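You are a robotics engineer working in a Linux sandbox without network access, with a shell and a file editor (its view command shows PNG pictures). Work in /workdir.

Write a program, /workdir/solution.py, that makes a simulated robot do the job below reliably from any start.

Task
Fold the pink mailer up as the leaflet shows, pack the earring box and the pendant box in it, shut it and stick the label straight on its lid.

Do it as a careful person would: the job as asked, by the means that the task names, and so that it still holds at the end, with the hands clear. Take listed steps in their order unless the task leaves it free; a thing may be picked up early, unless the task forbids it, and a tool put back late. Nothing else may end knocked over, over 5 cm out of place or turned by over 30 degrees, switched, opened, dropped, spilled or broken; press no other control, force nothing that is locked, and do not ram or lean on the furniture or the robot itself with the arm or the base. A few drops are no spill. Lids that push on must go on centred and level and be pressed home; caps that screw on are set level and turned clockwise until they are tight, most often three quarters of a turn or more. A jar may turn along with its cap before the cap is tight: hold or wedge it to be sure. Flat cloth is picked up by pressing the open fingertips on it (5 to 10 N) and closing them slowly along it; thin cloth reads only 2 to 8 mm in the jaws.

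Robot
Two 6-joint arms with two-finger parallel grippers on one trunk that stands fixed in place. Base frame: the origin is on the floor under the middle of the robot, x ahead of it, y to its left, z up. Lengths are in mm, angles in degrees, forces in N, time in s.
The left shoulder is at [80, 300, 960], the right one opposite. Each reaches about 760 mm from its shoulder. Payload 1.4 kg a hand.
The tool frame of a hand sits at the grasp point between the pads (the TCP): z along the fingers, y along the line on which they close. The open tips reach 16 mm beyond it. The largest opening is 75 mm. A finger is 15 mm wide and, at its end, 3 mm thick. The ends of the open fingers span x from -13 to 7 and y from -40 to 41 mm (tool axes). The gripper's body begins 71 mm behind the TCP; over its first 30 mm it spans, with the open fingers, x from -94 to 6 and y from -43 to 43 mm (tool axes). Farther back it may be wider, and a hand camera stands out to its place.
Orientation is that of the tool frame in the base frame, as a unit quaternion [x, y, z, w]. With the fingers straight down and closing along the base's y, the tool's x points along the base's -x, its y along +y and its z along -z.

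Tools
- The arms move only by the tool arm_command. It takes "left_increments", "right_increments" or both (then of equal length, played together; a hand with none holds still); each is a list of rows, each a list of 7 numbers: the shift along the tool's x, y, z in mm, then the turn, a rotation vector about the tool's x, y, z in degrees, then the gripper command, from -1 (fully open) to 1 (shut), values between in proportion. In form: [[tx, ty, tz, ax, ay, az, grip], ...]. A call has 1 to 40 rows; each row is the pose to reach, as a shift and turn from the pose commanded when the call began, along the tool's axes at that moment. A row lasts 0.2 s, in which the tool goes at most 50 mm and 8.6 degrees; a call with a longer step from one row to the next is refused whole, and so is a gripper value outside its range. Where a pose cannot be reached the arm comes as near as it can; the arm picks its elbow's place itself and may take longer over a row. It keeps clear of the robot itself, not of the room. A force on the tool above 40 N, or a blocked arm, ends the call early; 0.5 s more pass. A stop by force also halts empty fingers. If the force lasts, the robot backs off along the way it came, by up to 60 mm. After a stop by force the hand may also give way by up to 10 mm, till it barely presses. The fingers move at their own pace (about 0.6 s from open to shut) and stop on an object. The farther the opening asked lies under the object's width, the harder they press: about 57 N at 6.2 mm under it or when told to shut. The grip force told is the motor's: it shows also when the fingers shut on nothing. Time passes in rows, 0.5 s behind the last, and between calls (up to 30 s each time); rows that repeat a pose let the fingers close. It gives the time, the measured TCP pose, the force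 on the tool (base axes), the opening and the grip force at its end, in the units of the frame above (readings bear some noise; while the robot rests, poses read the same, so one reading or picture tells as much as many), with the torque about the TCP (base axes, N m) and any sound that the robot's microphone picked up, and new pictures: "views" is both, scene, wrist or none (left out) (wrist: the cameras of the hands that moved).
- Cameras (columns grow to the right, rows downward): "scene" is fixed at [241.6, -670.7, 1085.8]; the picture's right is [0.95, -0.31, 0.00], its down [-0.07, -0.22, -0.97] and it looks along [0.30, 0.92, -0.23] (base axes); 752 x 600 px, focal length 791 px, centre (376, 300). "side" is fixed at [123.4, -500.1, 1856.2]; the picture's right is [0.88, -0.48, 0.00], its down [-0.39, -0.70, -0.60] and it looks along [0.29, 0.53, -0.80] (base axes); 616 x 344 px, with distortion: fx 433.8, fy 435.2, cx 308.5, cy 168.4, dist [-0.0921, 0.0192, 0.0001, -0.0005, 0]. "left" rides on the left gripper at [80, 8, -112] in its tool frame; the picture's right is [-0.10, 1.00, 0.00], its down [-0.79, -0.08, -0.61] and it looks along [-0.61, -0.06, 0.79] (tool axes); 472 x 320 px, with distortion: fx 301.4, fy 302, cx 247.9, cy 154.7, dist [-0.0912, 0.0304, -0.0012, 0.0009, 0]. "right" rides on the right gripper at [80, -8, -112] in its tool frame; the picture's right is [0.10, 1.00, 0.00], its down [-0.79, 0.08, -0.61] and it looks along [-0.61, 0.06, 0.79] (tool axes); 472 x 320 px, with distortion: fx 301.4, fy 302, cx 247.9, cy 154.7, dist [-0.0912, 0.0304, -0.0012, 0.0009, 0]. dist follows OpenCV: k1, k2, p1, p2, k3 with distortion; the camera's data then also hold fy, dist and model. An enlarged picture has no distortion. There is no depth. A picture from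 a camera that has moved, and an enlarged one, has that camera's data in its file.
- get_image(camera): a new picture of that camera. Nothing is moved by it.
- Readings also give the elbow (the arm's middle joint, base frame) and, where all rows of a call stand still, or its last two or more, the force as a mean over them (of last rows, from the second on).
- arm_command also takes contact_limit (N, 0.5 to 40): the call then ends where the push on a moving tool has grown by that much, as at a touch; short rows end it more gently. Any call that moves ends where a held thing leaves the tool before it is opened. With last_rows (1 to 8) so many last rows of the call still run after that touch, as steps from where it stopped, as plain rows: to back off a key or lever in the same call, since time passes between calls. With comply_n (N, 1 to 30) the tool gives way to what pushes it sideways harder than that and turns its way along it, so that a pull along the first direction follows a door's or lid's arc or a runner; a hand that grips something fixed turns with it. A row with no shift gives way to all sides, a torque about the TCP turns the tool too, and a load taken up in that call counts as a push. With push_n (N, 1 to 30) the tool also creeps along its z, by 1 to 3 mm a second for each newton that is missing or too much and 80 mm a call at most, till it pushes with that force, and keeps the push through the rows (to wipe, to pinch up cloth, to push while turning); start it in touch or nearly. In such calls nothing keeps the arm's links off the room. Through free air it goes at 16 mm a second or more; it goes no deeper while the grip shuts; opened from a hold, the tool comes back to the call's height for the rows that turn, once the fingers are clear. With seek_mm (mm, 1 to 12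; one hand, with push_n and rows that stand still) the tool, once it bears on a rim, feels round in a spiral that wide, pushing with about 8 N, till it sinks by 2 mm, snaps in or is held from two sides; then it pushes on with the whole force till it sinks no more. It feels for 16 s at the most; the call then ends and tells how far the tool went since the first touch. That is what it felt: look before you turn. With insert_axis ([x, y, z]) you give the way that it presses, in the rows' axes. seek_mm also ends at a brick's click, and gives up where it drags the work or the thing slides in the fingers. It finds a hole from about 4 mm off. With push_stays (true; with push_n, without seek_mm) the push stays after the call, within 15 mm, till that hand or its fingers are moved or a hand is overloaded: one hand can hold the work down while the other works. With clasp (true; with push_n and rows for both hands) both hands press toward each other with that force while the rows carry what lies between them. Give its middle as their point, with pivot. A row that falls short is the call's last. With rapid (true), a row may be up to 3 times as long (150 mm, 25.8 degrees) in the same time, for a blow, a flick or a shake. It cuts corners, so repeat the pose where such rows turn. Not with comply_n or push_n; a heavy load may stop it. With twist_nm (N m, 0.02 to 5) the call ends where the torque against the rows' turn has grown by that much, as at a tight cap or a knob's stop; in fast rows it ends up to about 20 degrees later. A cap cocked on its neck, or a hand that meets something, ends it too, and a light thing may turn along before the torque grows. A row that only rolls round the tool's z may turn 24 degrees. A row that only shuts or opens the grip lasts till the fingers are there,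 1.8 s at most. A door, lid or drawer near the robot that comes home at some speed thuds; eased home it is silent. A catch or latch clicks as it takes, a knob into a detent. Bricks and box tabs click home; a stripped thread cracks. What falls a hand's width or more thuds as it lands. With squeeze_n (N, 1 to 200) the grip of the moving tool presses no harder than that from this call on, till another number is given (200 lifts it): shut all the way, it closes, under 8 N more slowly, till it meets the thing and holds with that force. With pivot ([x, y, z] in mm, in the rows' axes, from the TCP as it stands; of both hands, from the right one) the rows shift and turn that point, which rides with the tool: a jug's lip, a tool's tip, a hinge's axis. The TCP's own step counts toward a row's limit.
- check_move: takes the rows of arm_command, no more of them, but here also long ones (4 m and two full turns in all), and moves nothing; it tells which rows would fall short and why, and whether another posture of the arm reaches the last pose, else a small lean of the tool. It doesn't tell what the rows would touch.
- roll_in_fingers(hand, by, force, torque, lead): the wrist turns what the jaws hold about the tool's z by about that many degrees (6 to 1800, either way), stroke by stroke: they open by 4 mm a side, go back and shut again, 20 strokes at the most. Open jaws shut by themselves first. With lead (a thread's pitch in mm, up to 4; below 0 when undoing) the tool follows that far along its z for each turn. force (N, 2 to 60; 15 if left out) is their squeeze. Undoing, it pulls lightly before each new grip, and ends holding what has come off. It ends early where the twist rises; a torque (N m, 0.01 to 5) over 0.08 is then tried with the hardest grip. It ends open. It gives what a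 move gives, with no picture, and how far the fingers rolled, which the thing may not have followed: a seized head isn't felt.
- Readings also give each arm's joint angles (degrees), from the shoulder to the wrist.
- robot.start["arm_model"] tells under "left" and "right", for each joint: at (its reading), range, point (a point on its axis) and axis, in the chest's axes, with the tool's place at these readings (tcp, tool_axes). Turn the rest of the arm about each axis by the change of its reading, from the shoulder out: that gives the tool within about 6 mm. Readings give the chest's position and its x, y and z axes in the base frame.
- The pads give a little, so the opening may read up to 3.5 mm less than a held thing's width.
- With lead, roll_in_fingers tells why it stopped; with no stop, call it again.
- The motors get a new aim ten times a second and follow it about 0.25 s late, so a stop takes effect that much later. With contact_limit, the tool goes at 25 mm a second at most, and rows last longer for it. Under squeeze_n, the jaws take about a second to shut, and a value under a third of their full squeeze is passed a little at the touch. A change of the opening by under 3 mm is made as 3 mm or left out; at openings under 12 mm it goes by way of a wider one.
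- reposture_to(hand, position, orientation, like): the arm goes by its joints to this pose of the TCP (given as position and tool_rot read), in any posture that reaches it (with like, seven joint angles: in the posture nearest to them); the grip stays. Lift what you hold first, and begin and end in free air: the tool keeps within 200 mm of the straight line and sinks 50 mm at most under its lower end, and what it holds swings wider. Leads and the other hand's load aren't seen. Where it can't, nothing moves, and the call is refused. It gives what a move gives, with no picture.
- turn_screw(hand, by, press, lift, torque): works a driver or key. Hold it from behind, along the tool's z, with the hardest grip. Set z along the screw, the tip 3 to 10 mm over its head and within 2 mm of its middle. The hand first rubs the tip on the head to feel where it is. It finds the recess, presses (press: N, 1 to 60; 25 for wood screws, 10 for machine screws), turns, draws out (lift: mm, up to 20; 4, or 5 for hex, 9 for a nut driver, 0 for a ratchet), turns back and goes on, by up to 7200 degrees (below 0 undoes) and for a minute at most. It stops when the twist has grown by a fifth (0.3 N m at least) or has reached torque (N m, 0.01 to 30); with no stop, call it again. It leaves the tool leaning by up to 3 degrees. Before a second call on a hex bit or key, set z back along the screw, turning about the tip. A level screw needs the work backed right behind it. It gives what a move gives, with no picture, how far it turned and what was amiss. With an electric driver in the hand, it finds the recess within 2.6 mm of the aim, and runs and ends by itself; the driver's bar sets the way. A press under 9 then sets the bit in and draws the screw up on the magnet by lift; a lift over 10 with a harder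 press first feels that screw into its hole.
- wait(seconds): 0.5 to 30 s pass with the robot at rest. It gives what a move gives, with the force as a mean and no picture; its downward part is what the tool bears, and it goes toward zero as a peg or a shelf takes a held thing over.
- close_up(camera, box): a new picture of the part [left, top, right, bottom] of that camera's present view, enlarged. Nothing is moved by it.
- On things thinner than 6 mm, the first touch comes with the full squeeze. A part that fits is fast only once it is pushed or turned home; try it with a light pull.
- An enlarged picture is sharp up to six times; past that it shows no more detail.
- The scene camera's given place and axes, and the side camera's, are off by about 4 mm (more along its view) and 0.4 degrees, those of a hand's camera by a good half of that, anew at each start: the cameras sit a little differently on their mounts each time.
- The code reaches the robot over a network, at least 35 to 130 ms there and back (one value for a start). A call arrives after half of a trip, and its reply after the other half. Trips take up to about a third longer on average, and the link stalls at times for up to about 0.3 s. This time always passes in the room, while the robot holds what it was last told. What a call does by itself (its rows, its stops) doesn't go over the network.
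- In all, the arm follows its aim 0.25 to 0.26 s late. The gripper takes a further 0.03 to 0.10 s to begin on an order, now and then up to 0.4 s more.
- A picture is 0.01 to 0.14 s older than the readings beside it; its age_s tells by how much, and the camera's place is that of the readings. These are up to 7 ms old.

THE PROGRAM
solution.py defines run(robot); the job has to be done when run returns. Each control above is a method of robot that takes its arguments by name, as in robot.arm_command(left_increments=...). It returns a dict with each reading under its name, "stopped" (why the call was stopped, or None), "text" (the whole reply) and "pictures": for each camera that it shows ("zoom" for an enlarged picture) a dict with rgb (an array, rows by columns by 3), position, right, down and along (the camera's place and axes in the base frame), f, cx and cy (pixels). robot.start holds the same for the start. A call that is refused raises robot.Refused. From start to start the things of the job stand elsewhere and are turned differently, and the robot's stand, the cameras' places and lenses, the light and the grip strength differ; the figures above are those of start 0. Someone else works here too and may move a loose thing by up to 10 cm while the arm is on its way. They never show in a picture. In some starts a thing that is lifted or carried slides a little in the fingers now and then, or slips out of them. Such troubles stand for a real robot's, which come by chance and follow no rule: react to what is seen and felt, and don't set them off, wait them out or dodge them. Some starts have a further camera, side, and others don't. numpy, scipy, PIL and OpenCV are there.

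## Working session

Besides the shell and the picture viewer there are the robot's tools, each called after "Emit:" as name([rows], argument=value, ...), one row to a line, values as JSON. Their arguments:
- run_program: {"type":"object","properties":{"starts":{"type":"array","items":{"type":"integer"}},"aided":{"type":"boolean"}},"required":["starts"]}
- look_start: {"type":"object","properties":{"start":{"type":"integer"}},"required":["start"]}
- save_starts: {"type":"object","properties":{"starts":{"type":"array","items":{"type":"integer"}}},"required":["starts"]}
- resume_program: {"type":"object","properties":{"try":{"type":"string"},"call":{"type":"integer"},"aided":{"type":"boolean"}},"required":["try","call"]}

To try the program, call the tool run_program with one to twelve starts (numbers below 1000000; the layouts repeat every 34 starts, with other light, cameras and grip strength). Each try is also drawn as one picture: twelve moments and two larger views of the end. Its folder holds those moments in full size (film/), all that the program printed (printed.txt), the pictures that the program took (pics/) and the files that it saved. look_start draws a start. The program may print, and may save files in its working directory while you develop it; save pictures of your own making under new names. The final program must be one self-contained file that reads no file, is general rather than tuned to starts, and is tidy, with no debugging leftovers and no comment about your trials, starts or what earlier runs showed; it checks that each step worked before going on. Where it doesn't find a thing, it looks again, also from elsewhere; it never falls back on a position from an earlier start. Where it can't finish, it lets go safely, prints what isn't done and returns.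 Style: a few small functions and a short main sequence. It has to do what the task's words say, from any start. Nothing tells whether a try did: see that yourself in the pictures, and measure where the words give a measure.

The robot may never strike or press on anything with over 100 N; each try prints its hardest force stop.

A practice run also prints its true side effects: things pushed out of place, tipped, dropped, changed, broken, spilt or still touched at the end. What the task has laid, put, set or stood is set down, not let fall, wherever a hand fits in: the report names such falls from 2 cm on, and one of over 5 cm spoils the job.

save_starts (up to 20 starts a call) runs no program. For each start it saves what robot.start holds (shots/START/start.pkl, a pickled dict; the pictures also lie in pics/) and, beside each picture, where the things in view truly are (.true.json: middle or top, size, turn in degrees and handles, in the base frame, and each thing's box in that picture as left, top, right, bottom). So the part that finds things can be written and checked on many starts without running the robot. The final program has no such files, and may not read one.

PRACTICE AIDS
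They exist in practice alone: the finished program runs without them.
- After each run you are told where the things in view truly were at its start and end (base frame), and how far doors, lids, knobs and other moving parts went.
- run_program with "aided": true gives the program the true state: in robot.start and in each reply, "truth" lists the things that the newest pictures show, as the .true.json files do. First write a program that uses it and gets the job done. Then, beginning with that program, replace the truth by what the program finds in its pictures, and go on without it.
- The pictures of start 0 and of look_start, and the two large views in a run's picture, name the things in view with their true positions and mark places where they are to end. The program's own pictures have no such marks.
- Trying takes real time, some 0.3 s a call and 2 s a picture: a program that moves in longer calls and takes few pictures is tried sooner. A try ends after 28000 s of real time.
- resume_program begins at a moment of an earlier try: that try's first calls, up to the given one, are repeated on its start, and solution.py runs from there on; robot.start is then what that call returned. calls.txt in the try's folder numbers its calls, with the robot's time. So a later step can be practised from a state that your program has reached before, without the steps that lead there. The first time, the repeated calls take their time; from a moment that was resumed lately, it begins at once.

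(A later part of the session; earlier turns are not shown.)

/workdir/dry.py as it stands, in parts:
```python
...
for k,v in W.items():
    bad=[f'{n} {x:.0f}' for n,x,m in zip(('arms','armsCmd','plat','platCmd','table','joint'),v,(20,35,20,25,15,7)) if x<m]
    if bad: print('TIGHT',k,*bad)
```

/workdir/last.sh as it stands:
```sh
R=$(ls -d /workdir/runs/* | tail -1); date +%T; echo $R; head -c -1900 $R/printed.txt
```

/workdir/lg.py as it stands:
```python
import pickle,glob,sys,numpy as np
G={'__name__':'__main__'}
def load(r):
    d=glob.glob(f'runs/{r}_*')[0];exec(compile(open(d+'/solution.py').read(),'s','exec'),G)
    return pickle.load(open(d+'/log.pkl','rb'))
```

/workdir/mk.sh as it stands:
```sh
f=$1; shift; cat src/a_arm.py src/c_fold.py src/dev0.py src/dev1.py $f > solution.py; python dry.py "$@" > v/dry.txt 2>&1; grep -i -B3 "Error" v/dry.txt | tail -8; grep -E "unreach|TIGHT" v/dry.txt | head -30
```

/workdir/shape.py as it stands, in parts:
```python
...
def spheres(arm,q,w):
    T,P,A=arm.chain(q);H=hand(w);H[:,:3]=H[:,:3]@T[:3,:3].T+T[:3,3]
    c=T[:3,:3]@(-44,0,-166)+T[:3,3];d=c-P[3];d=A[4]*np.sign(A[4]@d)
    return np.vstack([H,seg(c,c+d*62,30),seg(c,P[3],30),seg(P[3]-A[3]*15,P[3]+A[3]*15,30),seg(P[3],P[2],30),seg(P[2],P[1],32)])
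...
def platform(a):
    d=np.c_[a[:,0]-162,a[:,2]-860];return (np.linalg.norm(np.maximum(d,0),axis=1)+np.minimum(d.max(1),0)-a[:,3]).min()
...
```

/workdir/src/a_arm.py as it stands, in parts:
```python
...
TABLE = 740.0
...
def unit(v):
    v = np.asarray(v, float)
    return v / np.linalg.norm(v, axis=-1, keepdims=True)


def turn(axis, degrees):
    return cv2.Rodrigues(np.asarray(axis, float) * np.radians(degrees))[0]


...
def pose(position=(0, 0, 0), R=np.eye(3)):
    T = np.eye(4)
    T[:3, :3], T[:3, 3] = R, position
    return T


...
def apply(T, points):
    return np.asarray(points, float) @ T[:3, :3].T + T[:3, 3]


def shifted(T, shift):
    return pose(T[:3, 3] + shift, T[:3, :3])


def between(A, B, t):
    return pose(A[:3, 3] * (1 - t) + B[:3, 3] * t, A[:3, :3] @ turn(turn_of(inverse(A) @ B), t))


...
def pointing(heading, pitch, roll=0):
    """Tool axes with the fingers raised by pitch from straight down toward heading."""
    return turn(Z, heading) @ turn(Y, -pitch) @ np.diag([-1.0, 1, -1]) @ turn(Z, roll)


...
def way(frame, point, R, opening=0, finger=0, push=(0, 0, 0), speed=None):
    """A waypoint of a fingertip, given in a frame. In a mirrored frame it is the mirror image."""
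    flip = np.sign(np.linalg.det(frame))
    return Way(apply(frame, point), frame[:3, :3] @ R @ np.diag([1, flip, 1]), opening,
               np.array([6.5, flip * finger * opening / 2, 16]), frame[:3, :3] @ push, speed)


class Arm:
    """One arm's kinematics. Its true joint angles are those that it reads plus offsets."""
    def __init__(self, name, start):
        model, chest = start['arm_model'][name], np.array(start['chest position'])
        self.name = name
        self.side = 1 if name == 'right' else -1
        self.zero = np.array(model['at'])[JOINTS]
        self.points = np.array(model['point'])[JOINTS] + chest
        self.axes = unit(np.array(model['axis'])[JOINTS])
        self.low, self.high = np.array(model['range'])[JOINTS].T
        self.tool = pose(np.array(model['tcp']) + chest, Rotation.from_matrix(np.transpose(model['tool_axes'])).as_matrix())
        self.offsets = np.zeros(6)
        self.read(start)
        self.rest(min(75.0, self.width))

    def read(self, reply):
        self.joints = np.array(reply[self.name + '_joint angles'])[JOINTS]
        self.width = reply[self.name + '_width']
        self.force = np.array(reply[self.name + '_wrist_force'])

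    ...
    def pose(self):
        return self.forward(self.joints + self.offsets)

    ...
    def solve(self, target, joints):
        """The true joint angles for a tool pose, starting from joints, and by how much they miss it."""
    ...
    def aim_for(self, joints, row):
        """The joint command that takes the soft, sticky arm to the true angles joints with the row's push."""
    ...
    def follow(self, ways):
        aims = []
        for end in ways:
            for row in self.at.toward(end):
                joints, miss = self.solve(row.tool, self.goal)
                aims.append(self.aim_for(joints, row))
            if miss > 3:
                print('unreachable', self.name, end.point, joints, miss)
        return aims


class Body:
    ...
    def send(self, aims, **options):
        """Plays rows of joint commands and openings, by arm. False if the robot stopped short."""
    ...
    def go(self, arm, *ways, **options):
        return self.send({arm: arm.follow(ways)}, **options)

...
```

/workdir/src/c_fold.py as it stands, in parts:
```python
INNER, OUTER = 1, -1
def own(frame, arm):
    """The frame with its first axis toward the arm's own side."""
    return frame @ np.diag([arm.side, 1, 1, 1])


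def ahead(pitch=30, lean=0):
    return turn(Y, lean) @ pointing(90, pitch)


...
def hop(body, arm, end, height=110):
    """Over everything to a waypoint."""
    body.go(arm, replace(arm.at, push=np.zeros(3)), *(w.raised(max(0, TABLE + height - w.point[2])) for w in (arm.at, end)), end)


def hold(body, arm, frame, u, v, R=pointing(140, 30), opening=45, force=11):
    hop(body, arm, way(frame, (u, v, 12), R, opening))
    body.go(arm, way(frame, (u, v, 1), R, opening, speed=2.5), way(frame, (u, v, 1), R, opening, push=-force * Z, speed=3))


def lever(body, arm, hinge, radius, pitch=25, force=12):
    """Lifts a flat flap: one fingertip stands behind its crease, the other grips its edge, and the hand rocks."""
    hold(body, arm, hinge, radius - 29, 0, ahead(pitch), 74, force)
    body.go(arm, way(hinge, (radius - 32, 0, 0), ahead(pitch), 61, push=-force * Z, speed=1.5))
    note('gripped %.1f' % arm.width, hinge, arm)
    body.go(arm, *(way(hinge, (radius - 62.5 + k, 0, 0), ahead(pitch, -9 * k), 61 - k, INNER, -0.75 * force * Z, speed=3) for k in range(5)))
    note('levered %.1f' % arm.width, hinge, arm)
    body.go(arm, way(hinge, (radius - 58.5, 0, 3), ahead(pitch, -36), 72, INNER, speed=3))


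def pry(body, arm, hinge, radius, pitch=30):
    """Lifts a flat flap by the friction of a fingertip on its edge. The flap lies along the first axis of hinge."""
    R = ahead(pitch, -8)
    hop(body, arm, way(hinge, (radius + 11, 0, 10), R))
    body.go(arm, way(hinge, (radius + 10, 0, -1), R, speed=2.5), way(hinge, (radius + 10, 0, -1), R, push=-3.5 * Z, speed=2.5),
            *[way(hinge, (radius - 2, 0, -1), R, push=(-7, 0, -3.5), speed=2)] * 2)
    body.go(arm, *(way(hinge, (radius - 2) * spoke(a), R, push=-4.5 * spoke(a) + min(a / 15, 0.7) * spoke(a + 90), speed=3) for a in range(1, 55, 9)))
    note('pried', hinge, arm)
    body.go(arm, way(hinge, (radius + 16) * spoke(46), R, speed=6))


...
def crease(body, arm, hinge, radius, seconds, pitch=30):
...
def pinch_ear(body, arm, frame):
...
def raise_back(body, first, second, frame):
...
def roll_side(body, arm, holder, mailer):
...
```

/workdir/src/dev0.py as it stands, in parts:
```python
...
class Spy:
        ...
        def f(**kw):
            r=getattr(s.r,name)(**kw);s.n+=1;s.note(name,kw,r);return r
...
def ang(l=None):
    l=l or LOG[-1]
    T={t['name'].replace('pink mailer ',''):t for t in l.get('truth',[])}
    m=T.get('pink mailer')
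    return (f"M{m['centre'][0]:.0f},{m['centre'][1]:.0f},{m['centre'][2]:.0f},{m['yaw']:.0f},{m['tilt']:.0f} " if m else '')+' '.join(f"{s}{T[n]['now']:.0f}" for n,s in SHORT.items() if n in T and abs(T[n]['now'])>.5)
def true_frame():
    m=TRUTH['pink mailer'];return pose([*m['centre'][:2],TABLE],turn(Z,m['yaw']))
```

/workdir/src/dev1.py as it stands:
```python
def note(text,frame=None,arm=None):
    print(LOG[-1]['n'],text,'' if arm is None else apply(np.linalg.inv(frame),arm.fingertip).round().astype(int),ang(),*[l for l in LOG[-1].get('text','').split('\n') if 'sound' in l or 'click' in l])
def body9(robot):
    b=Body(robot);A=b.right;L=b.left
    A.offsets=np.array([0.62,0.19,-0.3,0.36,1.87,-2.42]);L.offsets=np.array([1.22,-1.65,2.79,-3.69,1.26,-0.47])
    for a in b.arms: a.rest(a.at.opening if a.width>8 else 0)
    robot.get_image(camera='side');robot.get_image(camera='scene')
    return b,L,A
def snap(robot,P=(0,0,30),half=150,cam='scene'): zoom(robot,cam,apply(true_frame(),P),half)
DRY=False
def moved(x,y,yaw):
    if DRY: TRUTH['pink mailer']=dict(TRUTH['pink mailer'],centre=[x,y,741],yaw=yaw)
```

```bash
cd /workdir && . ./last.sh | grep -v unreach | head -42
```

```text
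07:07:11
/workdir/runs/029_start9
6 drag  M424,19,741,-81,0 
10 gripped 61.9 [15 -2  0] M424,22,741,-81,0 
11 levered 58.3 [-10  -6 -11] M432,16,741,-81,0 
17 gripped 61.4 [15 -4  0] M422,29,741,-81,0 
18 levered 57.7 [-13  -5   0] M422,28,741,-81,0 
24 gripped 62.0 [15 -3 -1] M422,34,741,-81,0 
25 levered 58.6 [-15  -2   2] M422,33,741,-81,0 
33 under [28  0  7] M421,34,741,-81,0 
34 swept [-32  -4   9] M421,34,741,-81,0 
37 creased [23  1 52] M421,34,741,-81,0 
41 gripped 62.4 [16 -2 -1] M421,33,741,-81,0 rBE1
42 levered 58.9 [-13  -1   2] M421,34,741,-81,0 rBE1
STOPPED 46 stopped in row 20 (right hand): the arm was blocked (hand on something outside); the commanded pose is now the measured one
48 gripped 59.9 [ 16 -13  -3] M427,38,741,-81,0 rBE1
49 levered 56.0 [-12 -13   1] M427,37,741,-81,0 rBE1
STOPPED 53 stopped in row 20 (right hand): the arm was blocked (hand on something outside); the commanded pose is now the measured one
55 gripped 62.0 [17 -6 -1] M441,45,741,-79,0 rBE1 rT1
56 levered 57.8 [-14  -4   1] M442,45,741,-79,0 rBE1 rT1
STOPPED 60 stopped in row 13 (right hand): the arm was blocked (hand on something outside); the commanded pose is now the measured one
STOPPED 63 stopped in row 13 (right hand): the force on the tool passed its limit at 40 N (the readings are from after the stop); the commanded pose is now the measured one
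64 under [26  1  6] M446,40,741,-75,0 lBE1 rBE1 rT1
65 swept [-36  -2  11] M446,40,741,-75,0 lBE1 rBE1 rT1
68 creased [23  2 48] M446,39,741,-75,0 lBE1 rBE1 rT1
74 gripped 61.6 [28  1 -1] M448,40,741,-75,0 F2 rFE1 rBE1 rT1
75 levered 58.3 [-26   8   2] M465,53,741,-74,0 F1 lFE1 rFE1 rBE1
81 gripped 61.4 [27 -1 -1] M481,64,741,-73,0 F2 lFE1 rFE1 rBE1
82 levered 57.4 [-16   5   0] M490,71,741,-73,0 lFE1 rFE1 rBE1
STOPPED 86 stopped in row 21 (right hand): the arm was blocked (hand on something outside); the commanded pose is now the measured one
88 gripped 60.2 [20  2 -1] M483,69,741,-74,0 lFE1 rFE1 rBE1
89 levered 56.3 [-10   2  -1] M482,69,741,-74,0 lFE1 rFE1 rBE1
97 under [70 -1 -1] M484,70,741,-74,0 lFE1 rFE1 lBE1
98 swept [-41  -2   4] M484,70,741,-74,0 lFE1 rFE1 lBE1 rBE1
101 creased [28  3 50] M484,70,741,-74,0 lFE1 rFE1 lBE1
106 ear round [ 61 -21  20] M485,70,741,-74,0 lFE1 rFE1 lBE1
108 ear pinched 0.0 [ 51 -52  10] M485,70,741,-74,0 lFE1 rFE1 lBE1
110 ear fre
```

```bash
cd /workdir && python - <<'E'
import re
s=open('src/c_fold.py').read()
s=s[:s.index('def lever')]+s[s.index('def pry'):]
s=s.replace("opening=45, force=11","opening=0, force=15")
s=s.replace("def pry(",'''def drag(body, mailer, goal, spots):
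    """Slides the mailer to goal under the fingertips of the arms, each at its spot."""
    aims = {}
    for arm, spot in spots.items():
        R = pointing(25 * arm.side, 28)
        hold(body, arm, pose(apply(mailer, spot)), 0, 0, R, force=4)
    steps = int(max(np.linalg.norm(apply(goal, spot) - apply(mailer, spot)) for spot in spots.values()) / 9) + 3
    for arm, spot in spots.items():
        path = np.array([apply(between(mailer, goal, t), spot) for t in np.linspace(0, 1, steps)]) + Z
        rows = [replace(arm.at, point=point, push=3 * along - 4 * Z, speed=60) for point, along in zip(path, unit(np.gradient(path, axis=0)))]
        aims[arm] = arm.follow(rows + rows[-1:] * 2 + [replace(rows[-1], push=-3 * Z)])
    body.send(aims)


def pry(''')
open('src/c_fold.py','w').write(s)
s=open('src/a_arm.py').read()
s=s.replace("        self.tool = pose(np.array(model['tcp'])","        self.low[2] = STRAIGHT_ELBOW\n        self.tool = pose(np.array(model['tcp'])").replace("SAG =","STRAIGHT_ELBOW = 33\nSAG =")
open('src/a_arm.py','w').write(s)
E
cat >> src/dev1.py <<'E'
def need(name,least):
    assert DRY or TRUTH[name]['now']>least,name
E
cat > e9.py <<'E'
def main(robot):
    b,L,A=body9(robot);S=lambda a:own(true_frame(),a)
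    def park(a,v=0): hop(b,a,way(S(a),(210,v,120),ahead(30,0)))
    def lift(arm,H,r,name,pitch):
        for k in range(3):
            pry(b,arm,S(arm)@H,r,pitch);robot.get_image(camera=arm.name)
            if TRUTH[name]['now']>7 or DRY: break
        need(name,7)
    drag(b,true_frame(),pose((425,10,TABLE),turn(Z,-90)),{A:(110,0,0),L:(-110,0,0)});moved(425,10,-90);note('drag')
    park(A,-40)
    H=pose((45,-51,0),turn(Z,-90))@np.diag([1,-1,1,1])
    hold(b,L,S(L),35,32,pointing(165,38));lift(A,H,57.3,'front wall',38);crease(b,A,S(A)@H,57.3,4,38);need('front wall',80)
    for arm,other in((A,L),(L,A)):
        park(arm,-40);hold(b,other,S(other),62,10,pointing(160,35))
        pinch_ear(b,arm,S(arm))
        H=pose((78.4,75,0));lift(arm,H,47.1,arm.name+' back ear',30);crease(b,arm,S(arm)@H,47.1,.5)
    park(L);drag(b,true_frame(),shifted(true_frame(),(-45,0,0)),{A:(30,20,0)});moved(380,10,-90)
    park(A);snap(robot);robot.get_image(camera='side');note('ready')
    for n in('left front','left back','right front','right back'): need(n+' ear',80)
    raise_back(b,L,A,true_frame());snap(robot);need('back wall',75)
    roll_side(b,L,A,true_frame());snap(robot)
E
sh mk.sh e9.py 9
```

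```text
TIGHT l:main407/drag/hold/hop joint 7
```

Emit:
run_program(starts=[9], aided=true)

```text
start 9: the program crashed; ended at 78 s after 25 calls; force stops 0; side effects: mailer is still touched; picture: runs/030_start9/film.png
truly, at the start (base frame, mm): pink mailer middle [398.0, 17.0, 741.0], turned -76.0 degrees; earring box middle [448.0, 272.0, 749.0], turned 8.0 degrees; pink mailer inside top [402.0, 18.0, 742.0], turned -76.0 degrees; pendant box middle [369.0, 354.0, 749.0], turned 118.0 degrees; label middle [578.0, -217.0, 802.0], turned -81.0 degrees; black clay slug middle [435.0, -420.0, 747.0], turned -90.0 degrees; white clay slug middle [435.0, -485.0, 747.0], turned -90.0 degrees; pink mailer left inner wall middle [355.0, 183.0, 741.0], turned to -0.0 degrees (shut 90.0, open 0.0); pink mailer left front ear middle [297.0, 95.0, 741.0], turned to -0.0 degrees (shut 90.0, open 0.0); pink mailer left wall top middle [363.0, 154.0, 741.0], turned to -0.0 degrees (shut 90.0, open 0.0); pink mailer left outer wall middle [370.0, 124.0, 741.0], turned to -0.0 degrees (shut 90.0, open 0.0); purple clay slug middle [505.0, -425.0, 747.0], turned -90.0 degrees; pink clay slug middle [505.0, -490.0, 747.0], turned -90.0 degrees; pink mailer left back ear middle [449.0, 134.0, 741.0], turned to 0.0 degrees (shut 90.0, open 0.0); pink mailer front wall middle [321.0, -3.0, 741.0], turned to 0.0 degrees (shut 90.0, open 0.0); daisy clay bead middle [435.0, 370.0, 748.0], turned -90.0 degrees
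truly, at the end (base frame, mm): pink mailer middle [412.0, 7.0, 741.0], turned -70.0 degrees; earring box middle [448.0, 272.0, 749.0], turned 8.0 degrees; pink mailer inside top [416.0, 8.0, 742.0], turned -70.0 degrees; pendant box middle [369.0, 354.0, 749.0], turned 118.0 degrees; label middle [578.0, -217.0, 802.0], turned -81.0 degrees; pink mailer back wall middle [487.0, 35.0, 741.0], turned to 0.0 degrees (shut 90.0, open 0.0); pink mailer left outer wall middle [374.0, 110.0, 741.0], turned to 0.0 degrees (shut 90.0, open 0.0); pink mailer left back ear middle [451.0, 128.0, 741.0], turned to 0.2 degrees (shut 90.0, open 0.0); pink mailer front wall middle [337.0, -21.0, 741.0], turned to -0.0 degrees (shut 90.0, open 0.0); pink mailer right front ear middle [373.0, -114.0, 741.0], turned to 0.0 degrees (shut 90.0, open 0.0); pink mailer left wall top middle [363.0, 140.0, 741.0], turned to 0.3 degrees (shut 90.0, open 0.0); pink mailer left front ear middle [304.0, 74.0, 741.0], turned to 0.0 degrees (shut 90.0, open 0.0); pink mailer left inner wall middle [352.0, 168.0, 741.0], turned to -0.0 degrees (shut 90.0, open 0.0); pink mailer lid middle [561.0, 62.0, 741.0], turned to -0.0 degrees (shut 90.0, open 0.0); pink mailer right outer wall middle [450.0, -96.0, 741.0], turned to 0.2 degrees (shut 90.0, open 0.0); pink mailer left lid wing middle [529.0, 150.0, 741.0], turned to 0.0 degrees (shut 90.0, open 0.0)
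truly, parts that move: pink mailer left inner wall turns from 90 (shut) to 0 (open) degrees: -0 at the start, -0 to -0 on the way, -0 at the end; pink mailer left front ear turns from 90 (shut) to 0 (open) degrees: -0 at the start, -0 to -0 on the way, 0 at the end; pink mailer left wall top turns from 90 (shut) to 0 (open) degrees: -0 at the start, -0 to 0.4 on the way, 0.3 at the end; pink mailer left outer wall turns from 90 (shut) to 0 (open) degrees: -0 at the start, -0 to 0.1 on the way, 0 at the end; pink mailer left back ear turns from 90 (shut) to 0 (open) degrees: 0 at the start, 0 to 0.2 on the way, 0.2 at the end; pink mailer front wall turns from 90 (shut) to 0 (open) degrees: 0 at the start, 0 to 0.1 on the way, -0 at the end; pink mailer right outer wall turns from 90 (shut) to 0 (open) degrees: -0 at the start, -0 to 0.2 on the way, 0.2 at the end; pink mailer right wall top turns from 90 (shut) to 0 (open) degrees: -0 at the start, -0 to 0.1 on the way, 0.1 at the end
7 drag  M400,8,741,-76,0 
13 pried [10  2 43] M404,7,741,-74,0 
18 pried [10  2 43] M408,7,741,-72,0 
23 pried [ 8  0 43] M412,7,741,-70,0 
Traceback (most recent call last):
  File "solution.py", line 375, in run
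    try: main(robot)
         ~~~~^^^^^^^
  File "solution.py", line 410, in main
    hold(b,L,S(L),35,32,pointing(165,38));lift(A,H,57.3,'front wall',38);crease(b,A,S(A)@H,57.3,4,38);need('front wall',80)
                                          ~~~~^^^^^^^^^^^^^^^^^^^^^^^^^^
  File "solution.py", line 406, in lift
    need(name,7)
    ~~~~^^^^^^^^
  File "solution.py", line 398, in need
    assert DRY or TRUTH[name]['now']>least,name
           ^^^^^^^^^^^^^^^^^^^^^^^^^^^^^^^
AssertionError: front wall
```

```bash
cd /workdir && . ./last.sh | head -42
```

```text
07:09:43
/workdir/runs/030_start9
```

```bash
cd /workdir && cat > tips.py <<'E'
from lg import *
L=load(sys.argv[1]);a0,a1=int(sys.argv[2]),int(sys.argv[3]);np.set_printoptions(precision=1,suppress=True,linewidth=200)
arms=[G['Arm'](h,L[0]) for h in('left','right')]
arms[1].offsets=np.array([0.62,0.19,-0.3,0.36,1.87,-2.42]);arms[0].offsets=np.array([1.22,-1.65,2.79,-3.69,1.26,-0.47])
for l in L:
    for t in l.get('truth',[]): G['TRUTH'][t['name'].replace('pink mailer ','')]=t
    if 'left_joint angles' not in l or not a0<=l['n']<=a1: continue
    M=G['true_frame']();o=[]
    for a in arms:
        a.read(l);o+=[G['apply'](G['inverse'](M)@a.pose,(6.5,0,16)),a.force@M[:3,:3]]
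    print(l['n'],'%.1f'%l['time_s'],*o,G['ang'](l))
E
python tips.py 030 3 24
```

```text
3 6.5 [-195.8  -79.9  259.7] [ 1.   0.2 -0.5] [108.9   0.9  15.1] [-0.1  0.5  2.2] M398,17,741,-76,0 
4 8.5 [-195.8  -79.9  259.7] [-0.7  0.3  0.2] [109.4  -0.9   0.5] [0.4 1.5 7.8] M398,17,741,-76,0 
5 13.9 [-109.    -0.4   10.5] [-0.6 -0.4  1.4] [109.8  -3.1   0.2] [-0.5 -0.7  8.1] M398,17,741,-75,0 
6 15.8 [-110.6   -1.8   -0.4] [-1.6  0.6  7.7] [109.7  -2.6   0.4] [ 0.1 -0.1  8.7] M398,17,741,-75,0 
7 19.0 [-101.4   56.8    0.4] [-1.2 -1.5  2.3] [112.   -0.5   2.4] [-0.8  3.6  1.7] M400,8,741,-76,0 
8 24.2 [-102.7   56.7   -0.1] [-1.1 -0.   2.8] [208.3 -36.8 121.8] [-0.1  5.3  0.7] M400,7,741,-76,0 
9 30.8 [-35.1  31.   13.8] [0.2 0.  1.7] [208.3 -37.2 121.8] [-0.6  3.4  0.2] M400,7,741,-76,0 
10 33.7 [-38.2  29.3  -1.3] [-1.6 -0.1 15.3] [208.3 -37.2 121.8] [-1.4  3.6  0. ] M400,7,741,-76,0 
11 40.9 [-37.5  29.2  -1. ] [-2.4 -1.6 16.1] [  44.5 -117.5   11.5] [-0.1  0.8  1.4] M400,7,741,-76,0 
12 44.3 [-37.7  28.3  -1.6] [-1.7 -0.7 14.8] [  47.  -110.4   -0.6] [  1.7 -11.7   5.2] M401,7,741,-76,0 
13 48.4 [-36.6  28.7  -0.6] [-2.2 -0.2 15.2] [ 39.4 -66.6  43.2] [-0.5 -2.2 -1.3] M404,7,741,-74,0 
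14 49.8 [-36.6  28.7  -0.6] [-1.9 -1.2 14.4] [  41.5 -107.    52.7] [-0.2  3.6 -1.9] M404,7,741,-74,0 
16 54.9 [-36.6  28.7  -0.6] [-2.3 -0.6 15.6] [  44.7 -117.5   10.1] [0.3 0.6 2.4] M404,7,741,-74,0 
17 58.2 [-37.   28.7  -1. ] [-2.7 -0.7 16.2] [  46.6 -110.2   -0.3] [  0.4 -11.    3.5] M405,7,741,-74,0 
18 62.2 [-36.7  28.2  -0.7] [-2.3 -0.7 15. ] [ 39.6 -65.9  42.5] [-0.8 -2.4 -0.7] M408,7,741,-72,0 
19 63.5 [-36.7  28.2  -0.7] [-2.1 -0.7 14.3] [  42.2 -109.    53.4] [ 0.7  3.9 -1. ] M408,7,741,-72,0 
21 68.6 [-37.3  28.3  -1.4] [-2.5 -1.  14.9] [  44.8 -117.3   11. ] [-0.  -0.7  2.5] M408,7,741,-72,0 
22 72.2 [-37.2  28.8  -1.3] [-1.8 -0.7 14.4] [  45.4 -109.8   -0.5] [  0.1 -11.    5. ] M408,7,741,-72,0 
23 76.1 [-37.2  27.5  -1. ] [-1.3 -1.1 13.8] [ 41.3 -64.5  42.5] [-0.6 -3.2  0.1] M412,7,741,-70,0 
24 77.5 [-37.2  27.5  -1. ] [-1.7  0.5 14.4] [  41.5 -108.1   51.4] [ 0.9  3.6 -2. ] M412,7,741,-70,0 
```

```bash
cd /workdir && cat > e10.py <<'E'
def main(robot):
    b,L,A=body9(robot);S=lambda a:own(true_frame(),a)
    def park(a,v=0): hop(b,a,way(S(a),(210,v,120),ahead(30,0)))
    r=57.3
    def trial(arm,R,op,F,first):
        H=S(arm)@pose((62,-51,0),turn(Z,-90))@np.diag([1,-1,1,1])
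        w=lambda p,**k:way(H,p,R,op,finger=OUTER,**k)
        if first: hop(b,arm,w((r+9,0,10)),30)
        b.go(arm,w((r+9,0,3),speed=5),w((r+8,0,-1),push=-3*Z,speed=2.5),*[w((r-2,0,-1),push=(-5.5,0,-3),speed=2)]*2)
        p=apply(np.linalg.inv(H),arm.fingertip)
        b.go(arm,w((r-2,0,-1),push=(-F,0,-3),speed=1),w((r-2,0,1),push=(-F,0,0),speed=2),w((r-3,0,12),push=(-F,0,1),speed=3),views='wrist')
        q=apply(np.linalg.inv(H),arm.fingertip);a=TRUTH['front wall']['now']
        b.go(arm,w((r+9,0,10),speed=5))
        return '%4.1f(%.0f,%.1f>%.0f,%.0f)'%(a,p[0],p[2],q[0],q[2])
    drag(b,true_frame(),pose((435,10,TABLE),turn(Z,-90)),{A:(110,0,0),L:(-110,0,0)});moved(435,10,-90);note('drag')
    park(A,-40)
    hold(b,L,S(L),20,40,ahead(22,33))
    for p,l,op in((5,-6,0),(15,-6,0),(25,-6,0),(15,3,0),(3,4,40),(15,4,40),(3,12,30),(15,12,30),(5,22,25),(-8,4,40),(-8,-6,0)):
        print(p,l,op,*[trial(A,ahead(p,l),op,F,F==2.5) for F in (2.5,3.5,5)],ang()[:14])
    park(A);park(L)
E
sed -i 's/pointing(25 \* arm.side, 28)/pointing(25 * arm.side, 15)/' src/c_fold.py; sh mk.sh e10.py 9
```

```text
TIGHT l:main413/drag/hold/hop joint 7
TIGHT r:main417/trial/hop arms 6 armsCmd 28
TIGHT r:main417/trial arms 4 armsCmd 9
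TIGHT r:main418/park/hop arms 6 armsCmd 28
```

```bash
cd /workdir && sed -i 's/S(L),20,40,ahead(22,33)/S(L),55,40,ahead(22,33)/' e10.py; sed -i 's/(20,35,20,25,15,7)/(20,35,20,25,15,2.5)/' dry.py; sh mk.sh e10.py 9
```

```text
TIGHT r:main417/trial armsCmd 34
```

Emit:
run_program(starts=[9], aided=true)

```text
start 9: the program ran to its end; ended at 291 s after 122 calls; force stops 0; side effects: none; picture: runs/031_start9/film.png
truly, at the start (base frame, mm): pink mailer middle [398.0, 17.0, 741.0], turned -76.0 degrees; earring box middle [448.0, 272.0, 749.0], turned 8.0 degrees; pink mailer inside top [402.0, 18.0, 742.0], turned -76.0 degrees; pendant box middle [369.0, 354.0, 749.0], turned 118.0 degrees; label middle [578.0, -217.0, 802.0], turned -81.0 degrees; black clay slug middle [435.0, -420.0, 747.0], turned -90.0 degrees; white clay slug middle [435.0, -485.0, 747.0], turned -90.0 degrees; pink mailer left inner wall middle [355.0, 183.0, 741.0], turned to -0.0 degrees (shut 90.0, open 0.0); pink mailer left front ear middle [297.0, 95.0, 741.0], turned to -0.0 degrees (shut 90.0, open 0.0); pink mailer left wall top middle [363.0, 154.0, 741.0], turned to -0.0 degrees (shut 90.0, open 0.0); pink mailer left outer wall middle [370.0, 124.0, 741.0], turned to -0.0 degrees (shut 90.0, open 0.0); purple clay slug middle [505.0, -425.0, 747.0], turned -90.0 degrees; pink clay slug middle [505.0, -490.0, 747.0], turned -90.0 degrees; pink mailer left back ear middle [449.0, 134.0, 741.0], turned to 0.0 degrees (shut 90.0, open 0.0); pink mailer front wall middle [321.0, -3.0, 741.0], turned to 0.0 degrees (shut 90.0, open 0.0); daisy clay bead middle [435.0, 370.0, 748.0], turned -90.0 degrees
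truly, at the end (base frame, mm): pink mailer middle [510.0, 43.0, 741.0], turned 1.0 degrees; earring box middle [412.0, 278.0, 749.0], turned -1.0 degrees; pink mailer inside top [510.0, 47.0, 742.0], turned 1.0 degrees; pendant box middle [369.0, 354.0, 749.0], turned 118.0 degrees; label middle [578.0, -217.0, 802.0], turned -81.0 degrees; pink mailer front wall middle [512.0, -36.0, 742.0], turned to 1.1 degrees (shut 90.0, open 0.0); pink mailer left front ear middle [411.0, -37.0, 742.0], turned to 0.7 degrees (shut 90.0, open 0.0); pink mailer right front ear middle [612.0, -33.0, 742.0], turned to 0.4 degrees (shut 90.0, open 0.0); label stand middle [580.0, -217.0, 771.0], turned -81.0 degrees; pink mailer left inner wall middle [338.0, 40.0, 741.0], turned to -0.0 degrees (shut 90.0, open 0.0); pink mailer left wall top middle [369.0, 41.0, 741.0], turned to 0.1 degrees (shut 90.0, open 0.0); pink mailer left outer wall middle [400.0, 41.0, 741.0], turned to 0.0 degrees (shut 90.0, open 0.0); pink mailer left back ear middle [408.0, 120.0, 741.0], turned to 0.1 degrees (shut 90.0, open 0.0); pink mailer right outer wall middle [620.0, 45.0, 741.0], turned to 0.1 degrees (shut 90.0, open 0.0); pink mailer right wall top middle [652.0, 46.0, 741.0], turned to 0.0 degrees (shut 90.0, open 0.0); pink mailer back wall middle [509.0, 123.0, 741.0], turned to 0.0 degrees (shut 90.0, open 0.0)
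truly, parts that move: pink mailer left inner wall turns from 90 (shut) to 0 (open) degrees: -0 at the start, -0 to -0 on the way, -0 at the end; pink mailer left front ear turns from 90 (shut) to 0 (open) degrees: -0 at the start, -0 to 0.8 on the way, 0.7 at the end; pink mailer left wall top turns from 90 (shut) to 0 (open) degrees: -0 at the start, -0 to 0.2 on the way, 0.1 at the end; pink mailer left outer wall turns from 90 (shut) to 0 (open) degrees: -0 at the start, -0 to -0 on the way, 0 at the end; pink mailer left back ear turns from 90 (shut) to 0 (open) degrees: 0 at the start, 0 to 0.1 on the way, 0.1 at the end; pink mailer front wall turns from 90 (shut) to 0 (open) degrees: 0 at the start, 0 to 8.2 on the way, 1.1 at the end; pink mailer right outer wall turns from 90 (shut) to 0 (open) degrees: -0 at the start, -0 to 0.2 on the way, 0.1 at the end; pink mailer right wall top turns from 90 (shut) to 0 (open) degrees: -0 at the start, -0 to 0.1 on the way, 0 at the end
  99.31 -118.42] 94.08908510191014
unreachable right [566.25 -68.4  739.  ] [  30.85   63.83   61.33   51.31   99.37 -118.42] 91.14153036266096
unreachable right [566.25 -68.4  739.  ] [  30.85   63.83   61.33   51.31   99.37 -118.42] 91.14153036266093
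unreachable right [566.25 -68.4  739.  ] [  30.85   63.83   61.33   51.31   99.37 -118.42] 91.14153036266106
unreachable right [566.25 -68.4  741.  ] [  30.85   63.61   61.27   51.58   99.37 -118.42] 91.14153036266113
unreachable right [566.29 -67.4  752.  ] [  30.94   62.65   60.54   53.3    99.37 -118.42] 90.8499508280887
unreachable right [565.87 -79.39 750.  ] [  29.81   61.     64.32   50.98   99.3  -118.42] 94.38701708015503
unreachable right [568.94 -77.36 743.  ] [  29.76   62.32   63.42   50.39   99.23 -118.42] 97.66661912571003
unreachable right [568.96 -76.36 739.  ] [  29.86   62.9    63.24   50.     99.24 -118.42] 97.36730164737118
unreachable right [569.14 -66.37 739.  ] [  30.81   64.4    60.19   51.7    99.3  -118.42] 94.40485923069879
unreachable right [569.14 -66.37 739.  ] [  30.81   64.4    60.19   51.7    99.3  -118.42] 94.4048592306988
unreachable right [569.14 -66.37 739.  ] [  30.81   64.4    60.19   51.7    99.3  -118.42] 94.40485923069883
unreachable right [569.14 -66.37 741.  ] [  30.81   64.19   60.13   51.97   99.3  -118.42] 94.4048592306988
unreachable right [569.15 -65.37 752.  ] [  30.9    63.23   59.39   53.69   99.31 -118.42] 94.11169064863502
unreachable right [568.94 -77.36 750.  ] [  29.76   61.59   63.17   51.37   99.23 -118.42] 97.66661912571018
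-8 -6 0  0.6(62,1.5>61,15)  1.1(63,1.4>58,14)  1.1(64,1.8>38,19) M511,44,741,1,
unreachable right [568.94 -77.36 750.  ] [  29.76   61.59   63.17   51.37   99.23 -118.42] 97.6666191257101
unreachable right [568.94 -77.36 850.  ] [  29.76   54.91   52.61   68.61   99.23 -118.42] 97.66661912571014
unreachable right [720.97  47.67 860.  ] [ 24.47  99.72  34.7   86.36  62.91 -62.84] 518.6131204174618
unreachable right [720.97  47.67 860.  ] [ 24.47  99.72  34.7   86.36  62.91 -62.84] 518.6115965845697
STOPPED 121 stopped in row 26 (right hand): the arm was blocked (hand on something outside); the commanded pose is now the measured one
unreachable left [301.03  39.33 860.  ] [ 51.64  36.09  81.8   82.31 108.8  115.53] 90.31492326295479
unreachable left [301.03  39.33 860.  ] [ 51.64  36.09  81.8   82.31 108.8  115.53] 90.31492326295484
SHORT 122 left  row 27 (row 27: the arm would meet the other arm; short by 8.0 mm and 2.0 degrees)
```

```bash
cd /workdir && . ./last.sh | grep -v unreach| head -20; python tips.py 031 7 26; sed -i "s/print('unreachable', self.name, end.point, joints, miss)/unreachable(self, end, joints, miss)/" src/a_arm.py; cat >> src/dev1.py <<'E'
def unreachable(arm,end,joints,miss):
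    print('unreachable',arm.name,end.point.round(),joints.round(),round(miss))
    assert DRY or miss<15
E
```

```text
07:17:39
/workdir/runs/031_start9
7 drag  M411,3,741,-75,0 
5 -6 0  1.3(51,-0.3>34,16)  0.2(52,-0.2>24,20) -0.0(50,0.2>6,22) M437,2,741,-59
15 -6 0 -0.0(39,1.6>31,16) -0.0(42,-0.2>25,17) -0.0(42,0.8>12,19) M474,12,741,-3
25 -6 0 -0.0(33,1.6>37,14) -0.0(54,-0.7>28,4) -0.0(64,-2.9>63,-0) M486,19,741,-2
15 3 0 -0.0(30,2.7>42,15)  0.0(28,4.4>33,19) -0.0(28,5.7>25,21) M487,19,741,-2
3 4 40  0.1(48,-0.0>41,18) -0.0(52,-0.1>38,18) -0.0(54,-0.6>30,16) M502,32,741,-1
15 4 40 -0.0(98,3.2>99,6) -0.0(98,3.1>98,6) -0.0(98,3.0>98,5) M502,32,741,-1
3 12 30 -0.0(58,0.6>54,15) -0.0(58,-0.1>49,14) -0.0(58,0.0>35,16) M503,33,741,-9
15 12 30 -0.0(59,-0.3>58,16) -0.0(57,1.0>50,22) -0.0(58,0.5>41,22) M503,33,741,-9
5 22 25 -0.0(60,0.2>59,11) -0.0(58,0.4>54,12) -0.0(59,0.3>40,17) M503,33,741,-8
-8 4 40  0.0(60,1.2>57,13)  1.6(61,1.1>61,6)  8.2(61,0.7>55,11) M508,39,741,-3
7 19.4 [-102.4   62.7    1.5] [-1.  -2.6  3.8] [109.6  -1.8   1. ] [ 1.3 -2.8  3.3] M411,3,741,-75,0 
8 24.6 [-103.7   62.     1.3] [-0.9 -0.3  2.7] [209.  -36.8 120.6] [-0.2  3.9 -0.5] M410,3,741,-75,0 
9 31.8 [-54.   40.   11.5] [-0.3  0.8  1.2] [210.9 -35.7 121. ] [-0.3  5.1  0.2] M409,4,741,-75,0 
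10 34.7 [-56.8  39.   -0.5] [-1.9 -0.8 15.6] [209.9 -35.5 121. ] [-0.7  3.  -0.3] M409,3,741,-75,0 
11 40.9 [-57.2  37.7  -1.2] [-2.8 -1.7 13.9] [  60.4 -115.8   10.8] [-0.1 -0.3  2.5] M410,3,741,-75,0 
12 43.7 [-56.5  38.1  -1. ] [-2.5 -0.6 13.2] [  62.8 -110.9   -0.3] [ 4.  -9.2  3.6] M415,3,741,-72,0 
13 45.8 [-56.9  38.1  -0.6] [-0.7 -0.6 12.9] [ 51.  -96.6  15.7] [-0.5 -0.2 -2.7] M417,2,741,-71,0 F1
14 47.0 [-56.9  38.1  -0.6] [-2.5 -0.3 13. ] [  51.  -124.1    8.9] [-0.5  4.4 -2.2] M417,2,741,-71,0 F1
15 50.2 [-56.4  37.7  -0.9] [-2.4  0.3 13.4] [  60.6 -112.8   -0.2] [ 3.1 -7.4  1.6] M423,2,741,-67,0 F1
16 52.1 [-56.5  37.4  -0.7] [-1.5  0.1 12.6] [ 51.7 -87.4  20.2] [-0.3  0.3 -2. ] M425,2,741,-66,0 
17 53.3 [-56.5  37.4  -0.7] [-1.7 -0.4 12.9] [  49.9 -124.2    9.5] [-0.3  4.6 -2. ] M425,2,741,-66,0 
18 56.5 [-57.   36.7  -1.1] [-2.4  0.6 12.3] [  59.9 -111.9    0.2] [ 2.  -9.1  3. ] M432,2,741,-62,0 
19 58.4 [-57.5  37.   -0.8] [-1.1  0.7 11.5] [ 47.6 -74.8  21.7] [-0.6 -0.4 -2.4] M437,2,741,-59,0 
20 59.6 [-57.5  37.   -0.8] [-1.8  0.1 11.6] [  43.3 -128.6    9.2] [-0.7  4.  -2.4] M437,2,741,-59,0 
21 63.4 [-57.4  36.7  -0.7] [-0.7 -0.3 12.7] [  61.7 -113.8   11.6] [0.5 0.5 2.6] M437,2,741,-59,0 
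22 66.1 [-57.8  35.6  -1. ] [-0.7  0.1 10.1] [  44.7 -111.4    1.6] [-1.3 -7.4  2.9] M451,4,741,-50,0 
23 68.3 [-58.1  36.3  -1. ] [-0.8  0.3 11.5] [  44.4 -102.9   15.8] [ 0.  -0.3 -2.9] M451,4,741,-50,0 
24 69.4 [-58.1  36.3  -1. ] [ 0.  -0.1 12.4] [  38.6 -133.3    7.1] [ 0.1  4.3 -2.2] M451,4,741,-50,0 
25 73.2 [-59.   36.   -0.9] [-0.3  1.8 10.9] [  46.2 -112.    -0.2] [-0.8 -6.3  3. ] M463,7,741,-42,0 
26 75.2 [-59.   36.   -0.9] [-2.3  0.6 12.5] [ 49.2 -94.6  16.9] [-0.8  0.3 -3.3] M463,7,741,-42,0 
```

```bash
cd /workdir && cat > e10.py <<'E'
def main(robot):
    b,L,A=body9(robot);S=lambda a:own(true_frame(),a)
    def park(a,v=0): hop(b,a,way(S(a),(210,v,120),ahead(30,0)))
    r=57.3
    def trial(arm,R,op,F,first):
        HH=lambda:S(arm)@pose((22,-51,0),turn(Z,-90))@np.diag([1,-1,1,1]);H=HH()
        w=lambda p,**k:way(H,p,R,op,finger=OUTER,**k)
        st=lambda:'%.0f,%.0f,%.1f:%.1f'%(*apply(np.linalg.inv(HH()),arm.fingertip),TRUTH['front wall']['now'])
        if first: hop(b,arm,w((r+9,0,10)),30);robot.get_image(camera='right')
        b.go(arm,w((r+9,0,3),speed=5),w((r+8,0,-1),push=-3*Z,speed=2.5),*[w((r-2,0,-1),push=(-5.5,0,-3),speed=2)]*2);o=[st()]
        b.go(arm,w((r-2,0,-1),push=(-F,0,-3),speed=1),w((r-2,0,3),push=(-F,0,0),speed=2));o+=[st()]
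        b.go(arm,w((r-3,0,12),push=(-F,0,1),speed=3));o+=[st()]
        b.go(arm,w((r+9,0,10),speed=5))
        return ' '.join(o)+' |'
    park(L)
    drag(b,true_frame(),shifted(true_frame(),(25,0,0)),{A:(0,0,0)});moved(425,10,-76);note('drag')
    park(A,-80)
    hold(b,L,S(L),-22,35,pointing(165,40))
    for p,l,op in((10,-6,0),(25,-6,0),(25,0,0),(10,4,40),(25,4,40),(10,12,30),(25,12,30),(40,4,40),(0,4,40)):
        print(p,l,op,*[trial(A,ahead(p,l),op,F,F==3) for F in (3,5)],ang()[1:15])
E
sh mk.sh e10.py 9
```

```text
TIGHT r:main421/trial/hop arms -21 armsCmd -28
TIGHT r:main421/trial arms -18 armsCmd -45
```

```bash
cd /workdir && for h in "pointing(180,40)" "pointing(195,40)" "pointing(180,30)"; do sed -i "s/hold(b,L,S(L),.*/hold(b,L,S(L),-30,40,$h)/; s/pose((22,-51/pose((45,-51/" e10.py; echo $h; sh mk.sh e10.py 9; done
```

```text
pointing(180,40)
TIGHT r:main421/trial/hop arms 9 armsCmd 1
TIGHT r:main421/trial arms 7 armsCmd -22
pointing(195,40)
TIGHT r:main421/trial/hop armsCmd 23
TIGHT r:main421/trial armsCmd -9
pointing(180,30)
TIGHT r:main421/trial/hop arms 9 armsCmd -6
TIGHT r:main421/trial arms 9 armsCmd -26
```

```bash
cd /workdir && for h in "ahead(10,40)" "ahead(0,40)" "ahead(10,46)" "ahead(5,45)"; do sed -i "s/hold(b,L,S(L),.*/hold(b,L,S(L),-30,40,$h)/" e10.py; echo $h; sh mk.sh e10.py 9; done
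```

```text
ahead(10,40)
TIGHT r:main421/trial/hop arms -21 armsCmd 7
TIGHT r:main421/trial arms -25 armsCmd -6
ahead(0,40)
TIGHT r:main421/trial/hop arms 4 armsCmd 7
TIGHT r:main421/trial arms -5 armsCmd 2
ahead(10,46)
TIGHT r:main421/trial/hop arms -13 armsCmd 13
TIGHT r:main421/trial arms -14 armsCmd 2
ahead(5,45)
TIGHT r:main421/trial/hop arms -3 armsCmd 10
TIGHT r:main421/trial arms -10 armsCmd 3
```

```bash
cd /workdir && cat > geo.py <<'E'
import pickle,numpy as np,shape,itertools
exec(open('src/a_arm.py').read()+open('src/c_fold.py').read())
np.set_printoptions(precision=1,suppress=True,linewidth=200)
st=pickle.load(open('shots/9/start.pkl','rb'));L,A=Arm('left',st),Arm('right',st)
def put(a,w):
    q,miss=a.solve(w.tool,np.array([35*a.side,35,85,65,90,0.]))
    a.goal=q;a.trend*=0;r=a.aim_for(q,w)
    return dict(q=q,miss=miss,S=[shape.spheres(a,j,w.opening) for j in(q,r[:6])],margin=min((q-a.low).min(),(a.high-q).min()))
def gaps(p,q): return [shape.gap(p['S'][i],q['S'][i]) for i in(0,1)]
def room(p): return min(shape.platform(S[:-24]) for S in p['S']),(p['S'][0][shape.NF:,2]-p['S'][0][shape.NF:,3]).min()-740
def M(x=410,y=0,yaw=-90): return pose((x,y,740),turn(Z,yaw))
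E
cat > /tmp/s1.py <<'E'
import sys;sys.path.insert(0,'/workdir')
from geo import *
m=M();H=m@pose((55,-51,0),turn(Z,-90))@np.diag([1,-1,1,1])
P=[put(A,way(H,p,ahead(pi,le),op,OUTER,push=f)) for p,f in(((55,0,0),(-5.5,0,-3)),((42,0,35),(-3,0,-2))) for pi,le,op in((15,-6,0),(15,4,40))]
print([(p['margin'],room(p)) for p in P])
for u in(-10,10,30):
  R=[]
  for h,p,l in itertools.product((140,160,180,195),(25,35,45),(-30,-15,0,15,30)):
    q=put(L,way(own(m,L),(-u,20,1),turn(X,l)@pointing(h,p),push=(0,0,-14)))
    if q['miss']<1 and q['margin']>8 and room(q)[1]>25: g=np.min([gaps(q,x) for x in P],0);R.append((round(min(g[0],g[1]-15)),h,p,l,g,round(q['margin'])))
  print(u,sorted(R,key=lambda r:-r[0])[:4])
E
python /tmp/s1.py
```

```text
[(np.float64(61.73427578944491), (np.float64(101.79842981236544), np.float64(77.31609227740171))), (np.float64(57.040869099648376), (np.float64(89.42520491173175), np.float64(80.07167229340507))), (np.float64(53.40079934418892), (np.float64(122.33179620290187), np.float64(112.3160817267808))), (np.float64(61.585130146610396), (np.float64(118.5519385951157), np.float64(115.07191615547174)))]
-10 [(44, 160, 35, -30, array([60.1, 58.6]), 27), (41, 160, 45, -30, array([60.1, 56.2]), 46), (38, 140, 25, -30, array([57.9, 53.4]), 8), (31, 140, 35, -30, array([49. , 45.8]), 36)]
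10 [(37, 160, 35, -30, array([56.1, 52.1]), 23), (34, 160, 45, -30, array([53.7, 48.6]), 43), (21, 140, 35, -30, array([46.5, 36.5]), 32), (19, 140, 45, -30, array([38.8, 33.6]), 52)]
30 [(29, 160, 35, -30, array([53.1, 44.5]), 17), (26, 160, 45, -30, array([49.4, 40.9]), 40), (13, 140, 35, -30, array([44.2, 27.5]), 26), (7, 140, 45, -30, array([34.3, 21.9]), 48)]
```

```bash
cd /workdir && sed -i "s/hold(b,L,S(L),.*/hold(b,L,S(L),-20,15,turn(X,-30)@pointing(160,38))/; s/pose((45,-51/pose((52,-51/; s/(25,0,0)),{A/(20,25,0)),{A/; s/moved(425,10,-76)/moved(418,42,-76)/" e10.py; sh mk.sh e10.py 9
```

```text
TIGHT r:main421/trial armsCmd 18
```

Emit:
run_program(starts=[9], aided=true)

```text
start 9: the program ran to its end; ended at 184 s after 99 calls; force stops 0; side effects: mailer is still touched; picture: runs/032_start9/film.png
truly, at the start (base frame, mm): pink mailer middle [398.0, 17.0, 741.0], turned -76.0 degrees; earring box middle [448.0, 272.0, 749.0], turned 8.0 degrees; pink mailer inside top [402.0, 18.0, 742.0], turned -76.0 degrees; pendant box middle [369.0, 354.0, 749.0], turned 118.0 degrees; label middle [578.0, -217.0, 802.0], turned -81.0 degrees; black clay slug middle [435.0, -420.0, 747.0], turned -90.0 degrees; white clay slug middle [435.0, -485.0, 747.0], turned -90.0 degrees; pink mailer left inner wall middle [355.0, 183.0, 741.0], turned to -0.0 degrees (shut 90.0, open 0.0); pink mailer left front ear middle [297.0, 95.0, 741.0], turned to -0.0 degrees (shut 90.0, open 0.0); pink mailer left wall top middle [363.0, 154.0, 741.0], turned to -0.0 degrees (shut 90.0, open 0.0); pink mailer left outer wall middle [370.0, 124.0, 741.0], turned to -0.0 degrees (shut 90.0, open 0.0); purple clay slug middle [505.0, -425.0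, 747.0], turned -90.0 degrees; pink clay slug middle [505.0, -490.0, 747.0], turned -90.0 degrees; pink mailer left back ear middle [449.0, 134.0, 741.0], turned to 0.0 degrees (shut 90.0, open 0.0); pink mailer front wall middle [321.0, -3.0, 741.0], turned to 0.0 degrees (shut 90.0, open 0.0); daisy clay bead middle [435.0, 370.0, 748.0], turned -90.0 degrees
truly, at the end (base frame, mm): pink mailer middle [406.0, 22.0, 741.0], turned -75.0 degrees; earring box middle [448.0, 272.0, 749.0], turned 8.0 degrees; pink mailer inside top [410.0, 23.0, 742.0], turned -75.0 degrees; pendant box middle [369.0, 354.0, 749.0], turned 118.0 degrees; label middle [578.0, -217.0, 802.0], turned -81.0 degrees; pink mailer front wall middle [329.0, 2.0, 741.0], turned to 0.2 degrees (shut 90.0, open 0.0); pink mailer back wall middle [483.0, 43.0, 741.0], turned to 0.0 degrees (shut 90.0, open 0.0); pink mailer right front ear middle [356.0, -95.0, 741.0], turned to 0.1 degrees (shut 90.0, open 0.0); pink mailer right outer wall middle [434.0, -84.0, 741.0], turned to 0.1 degrees (shut 90.0, open 0.0); pink mailer right back ear middle [507.0, -55.0, 741.0], turned to 0.2 degrees (shut 90.0, open 0.0); pink mailer left outer wall middle [378.0, 128.0, 741.0], turned to 0.1 degrees (shut 90.0, open 0.0); pink mailer left back ear middle [456.0, 139.0, 741.0], turned to 0.1 degrees (shut 90.0, open 0.0); pink mailer right wall top middle [442.0, -114.0, 741.0], turned to -0.0 degrees (shut 90.0, open 0.0); pink mailer lid middle [560.0, 63.0, 741.0], turned to -0.0 degrees (shut 90.0, open 0.0); pink mailer left front ear middle [304.0, 99.0, 741.0], turned to 0.1 degrees (shut 90.0, open 0.0); pink mailer left wall top middle [370.0, 159.0, 741.0], turned to -0.0 degrees (shut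 90.0, open 0.0)
truly, parts that move: pink mailer left inner wall turns from 90 (shut) to 0 (open) degrees: -0 at the start, -0 to -0 on the way, 0 at the end; pink mailer left front ear turns from 90 (shut) to 0 (open) degrees: -0 at the start, -0 to 0.1 on the way, 0.1 at the end; pink mailer left wall top turns from 90 (shut) to 0 (open) degrees: -0 at the start, -0 to -0 on the way, -0 at the end; pink mailer left outer wall turns from 90 (shut) to 0 (open) degrees: -0 at the start, -0 to 0.1 on the way, 0.1 at the end; pink mailer left back ear turns from 90 (shut) to 0 (open) degrees: 0 at the start, 0 to 0.1 on the way, 0.1 at the end; pink mailer front wall turns from 90 (shut) to 0 (open) degrees: 0 at the start, 0 to 10.2 on the way, 0.2 at the end; pink mailer left lid wing turns from 90 (shut) to 0 (open) degrees: 0 at the start, 0 to 0.1 on the way, 0.1 at the end; pink mailer back wall turns from 90 (shut) to 0 (open) degrees: -0 at the start, -0 to 0.1 on the way, 0 at the end
6 drag  M404,24,741,-76,0 
10 -6 0 59,-1,-0.1:0.0 60,-0,0.9:0.1 59,-1,9.8:8.7 | 59,0,-0.3:0.0 59,1,1.2:0.1 58,1,10.9:9.7 | 403,23,741,-76
25 -6 0 59,-2,-0.5:-0.0 59,-1,1.1:0.1 58,-1,9.4:8.1 | 59,-1,-0.2:-0.0 58,-0,2.3:1.1 58,-0,10.6:9.6 | 404,23,741,-76
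25 0 0 59,-3,-0.7:-0.0 59,-1,1.1:0.4 58,-1,9.9:8.8 | 59,-2,-0.3:-0.0 58,-2,0.9:0.1 57,-2,9.9:8.6 | 404,23,741,-76
10 4 40 57,-1,-0.4:-0.0 57,-1,3.0:1.6 31,7,19.9:1.0 | 57,-2,0.1:0.9 56,-1,2.7:2.6 55,-2,10.2:10.0 | 404,23,741,-76
25 4 40 56,-2,-0.4:0.0 56,-1,1.2:0.2 30,7,23.1:0.6 | 55,-4,-0.1:0.2 55,-3,1.4:0.4 40,1,15.9:0.0 | 404,22,741,-76
10 12 30 56,-1,0.1:0.0 56,-0,2.1:0.0 30,11,20.9:0.0 | 57,-2,0.1:0.0 56,-1,2.3:0.8 17,15,30.8:1.0 | 405,22,741,-76
25 12 30 64,-3,0.2:0.9 34,8,12.7:0.9 25,10,27.6:0.9 | 57,-4,0.2:0.5 56,-2,2.2:0.7 12,13,36.5:0.5 | 406,22,741,-75
40 4 40 57,-3,-0.4:0.0 58,-2,1.1:0.3 29,4,24.3:0.4 | 57,-4,-0.3:-0.0 57,-3,1.7:0.6 17,6,27.3:0.3 | 406,22,741,-75
0 4 40 58,0,0.0:0.3 58,0,1.2:0.3 57,0,11.2:10.2 | 58,-1,-0.2:0.0 57,-1,1.3:0.1 22,6,22.3:0.2 | 406,22,741,-75
```

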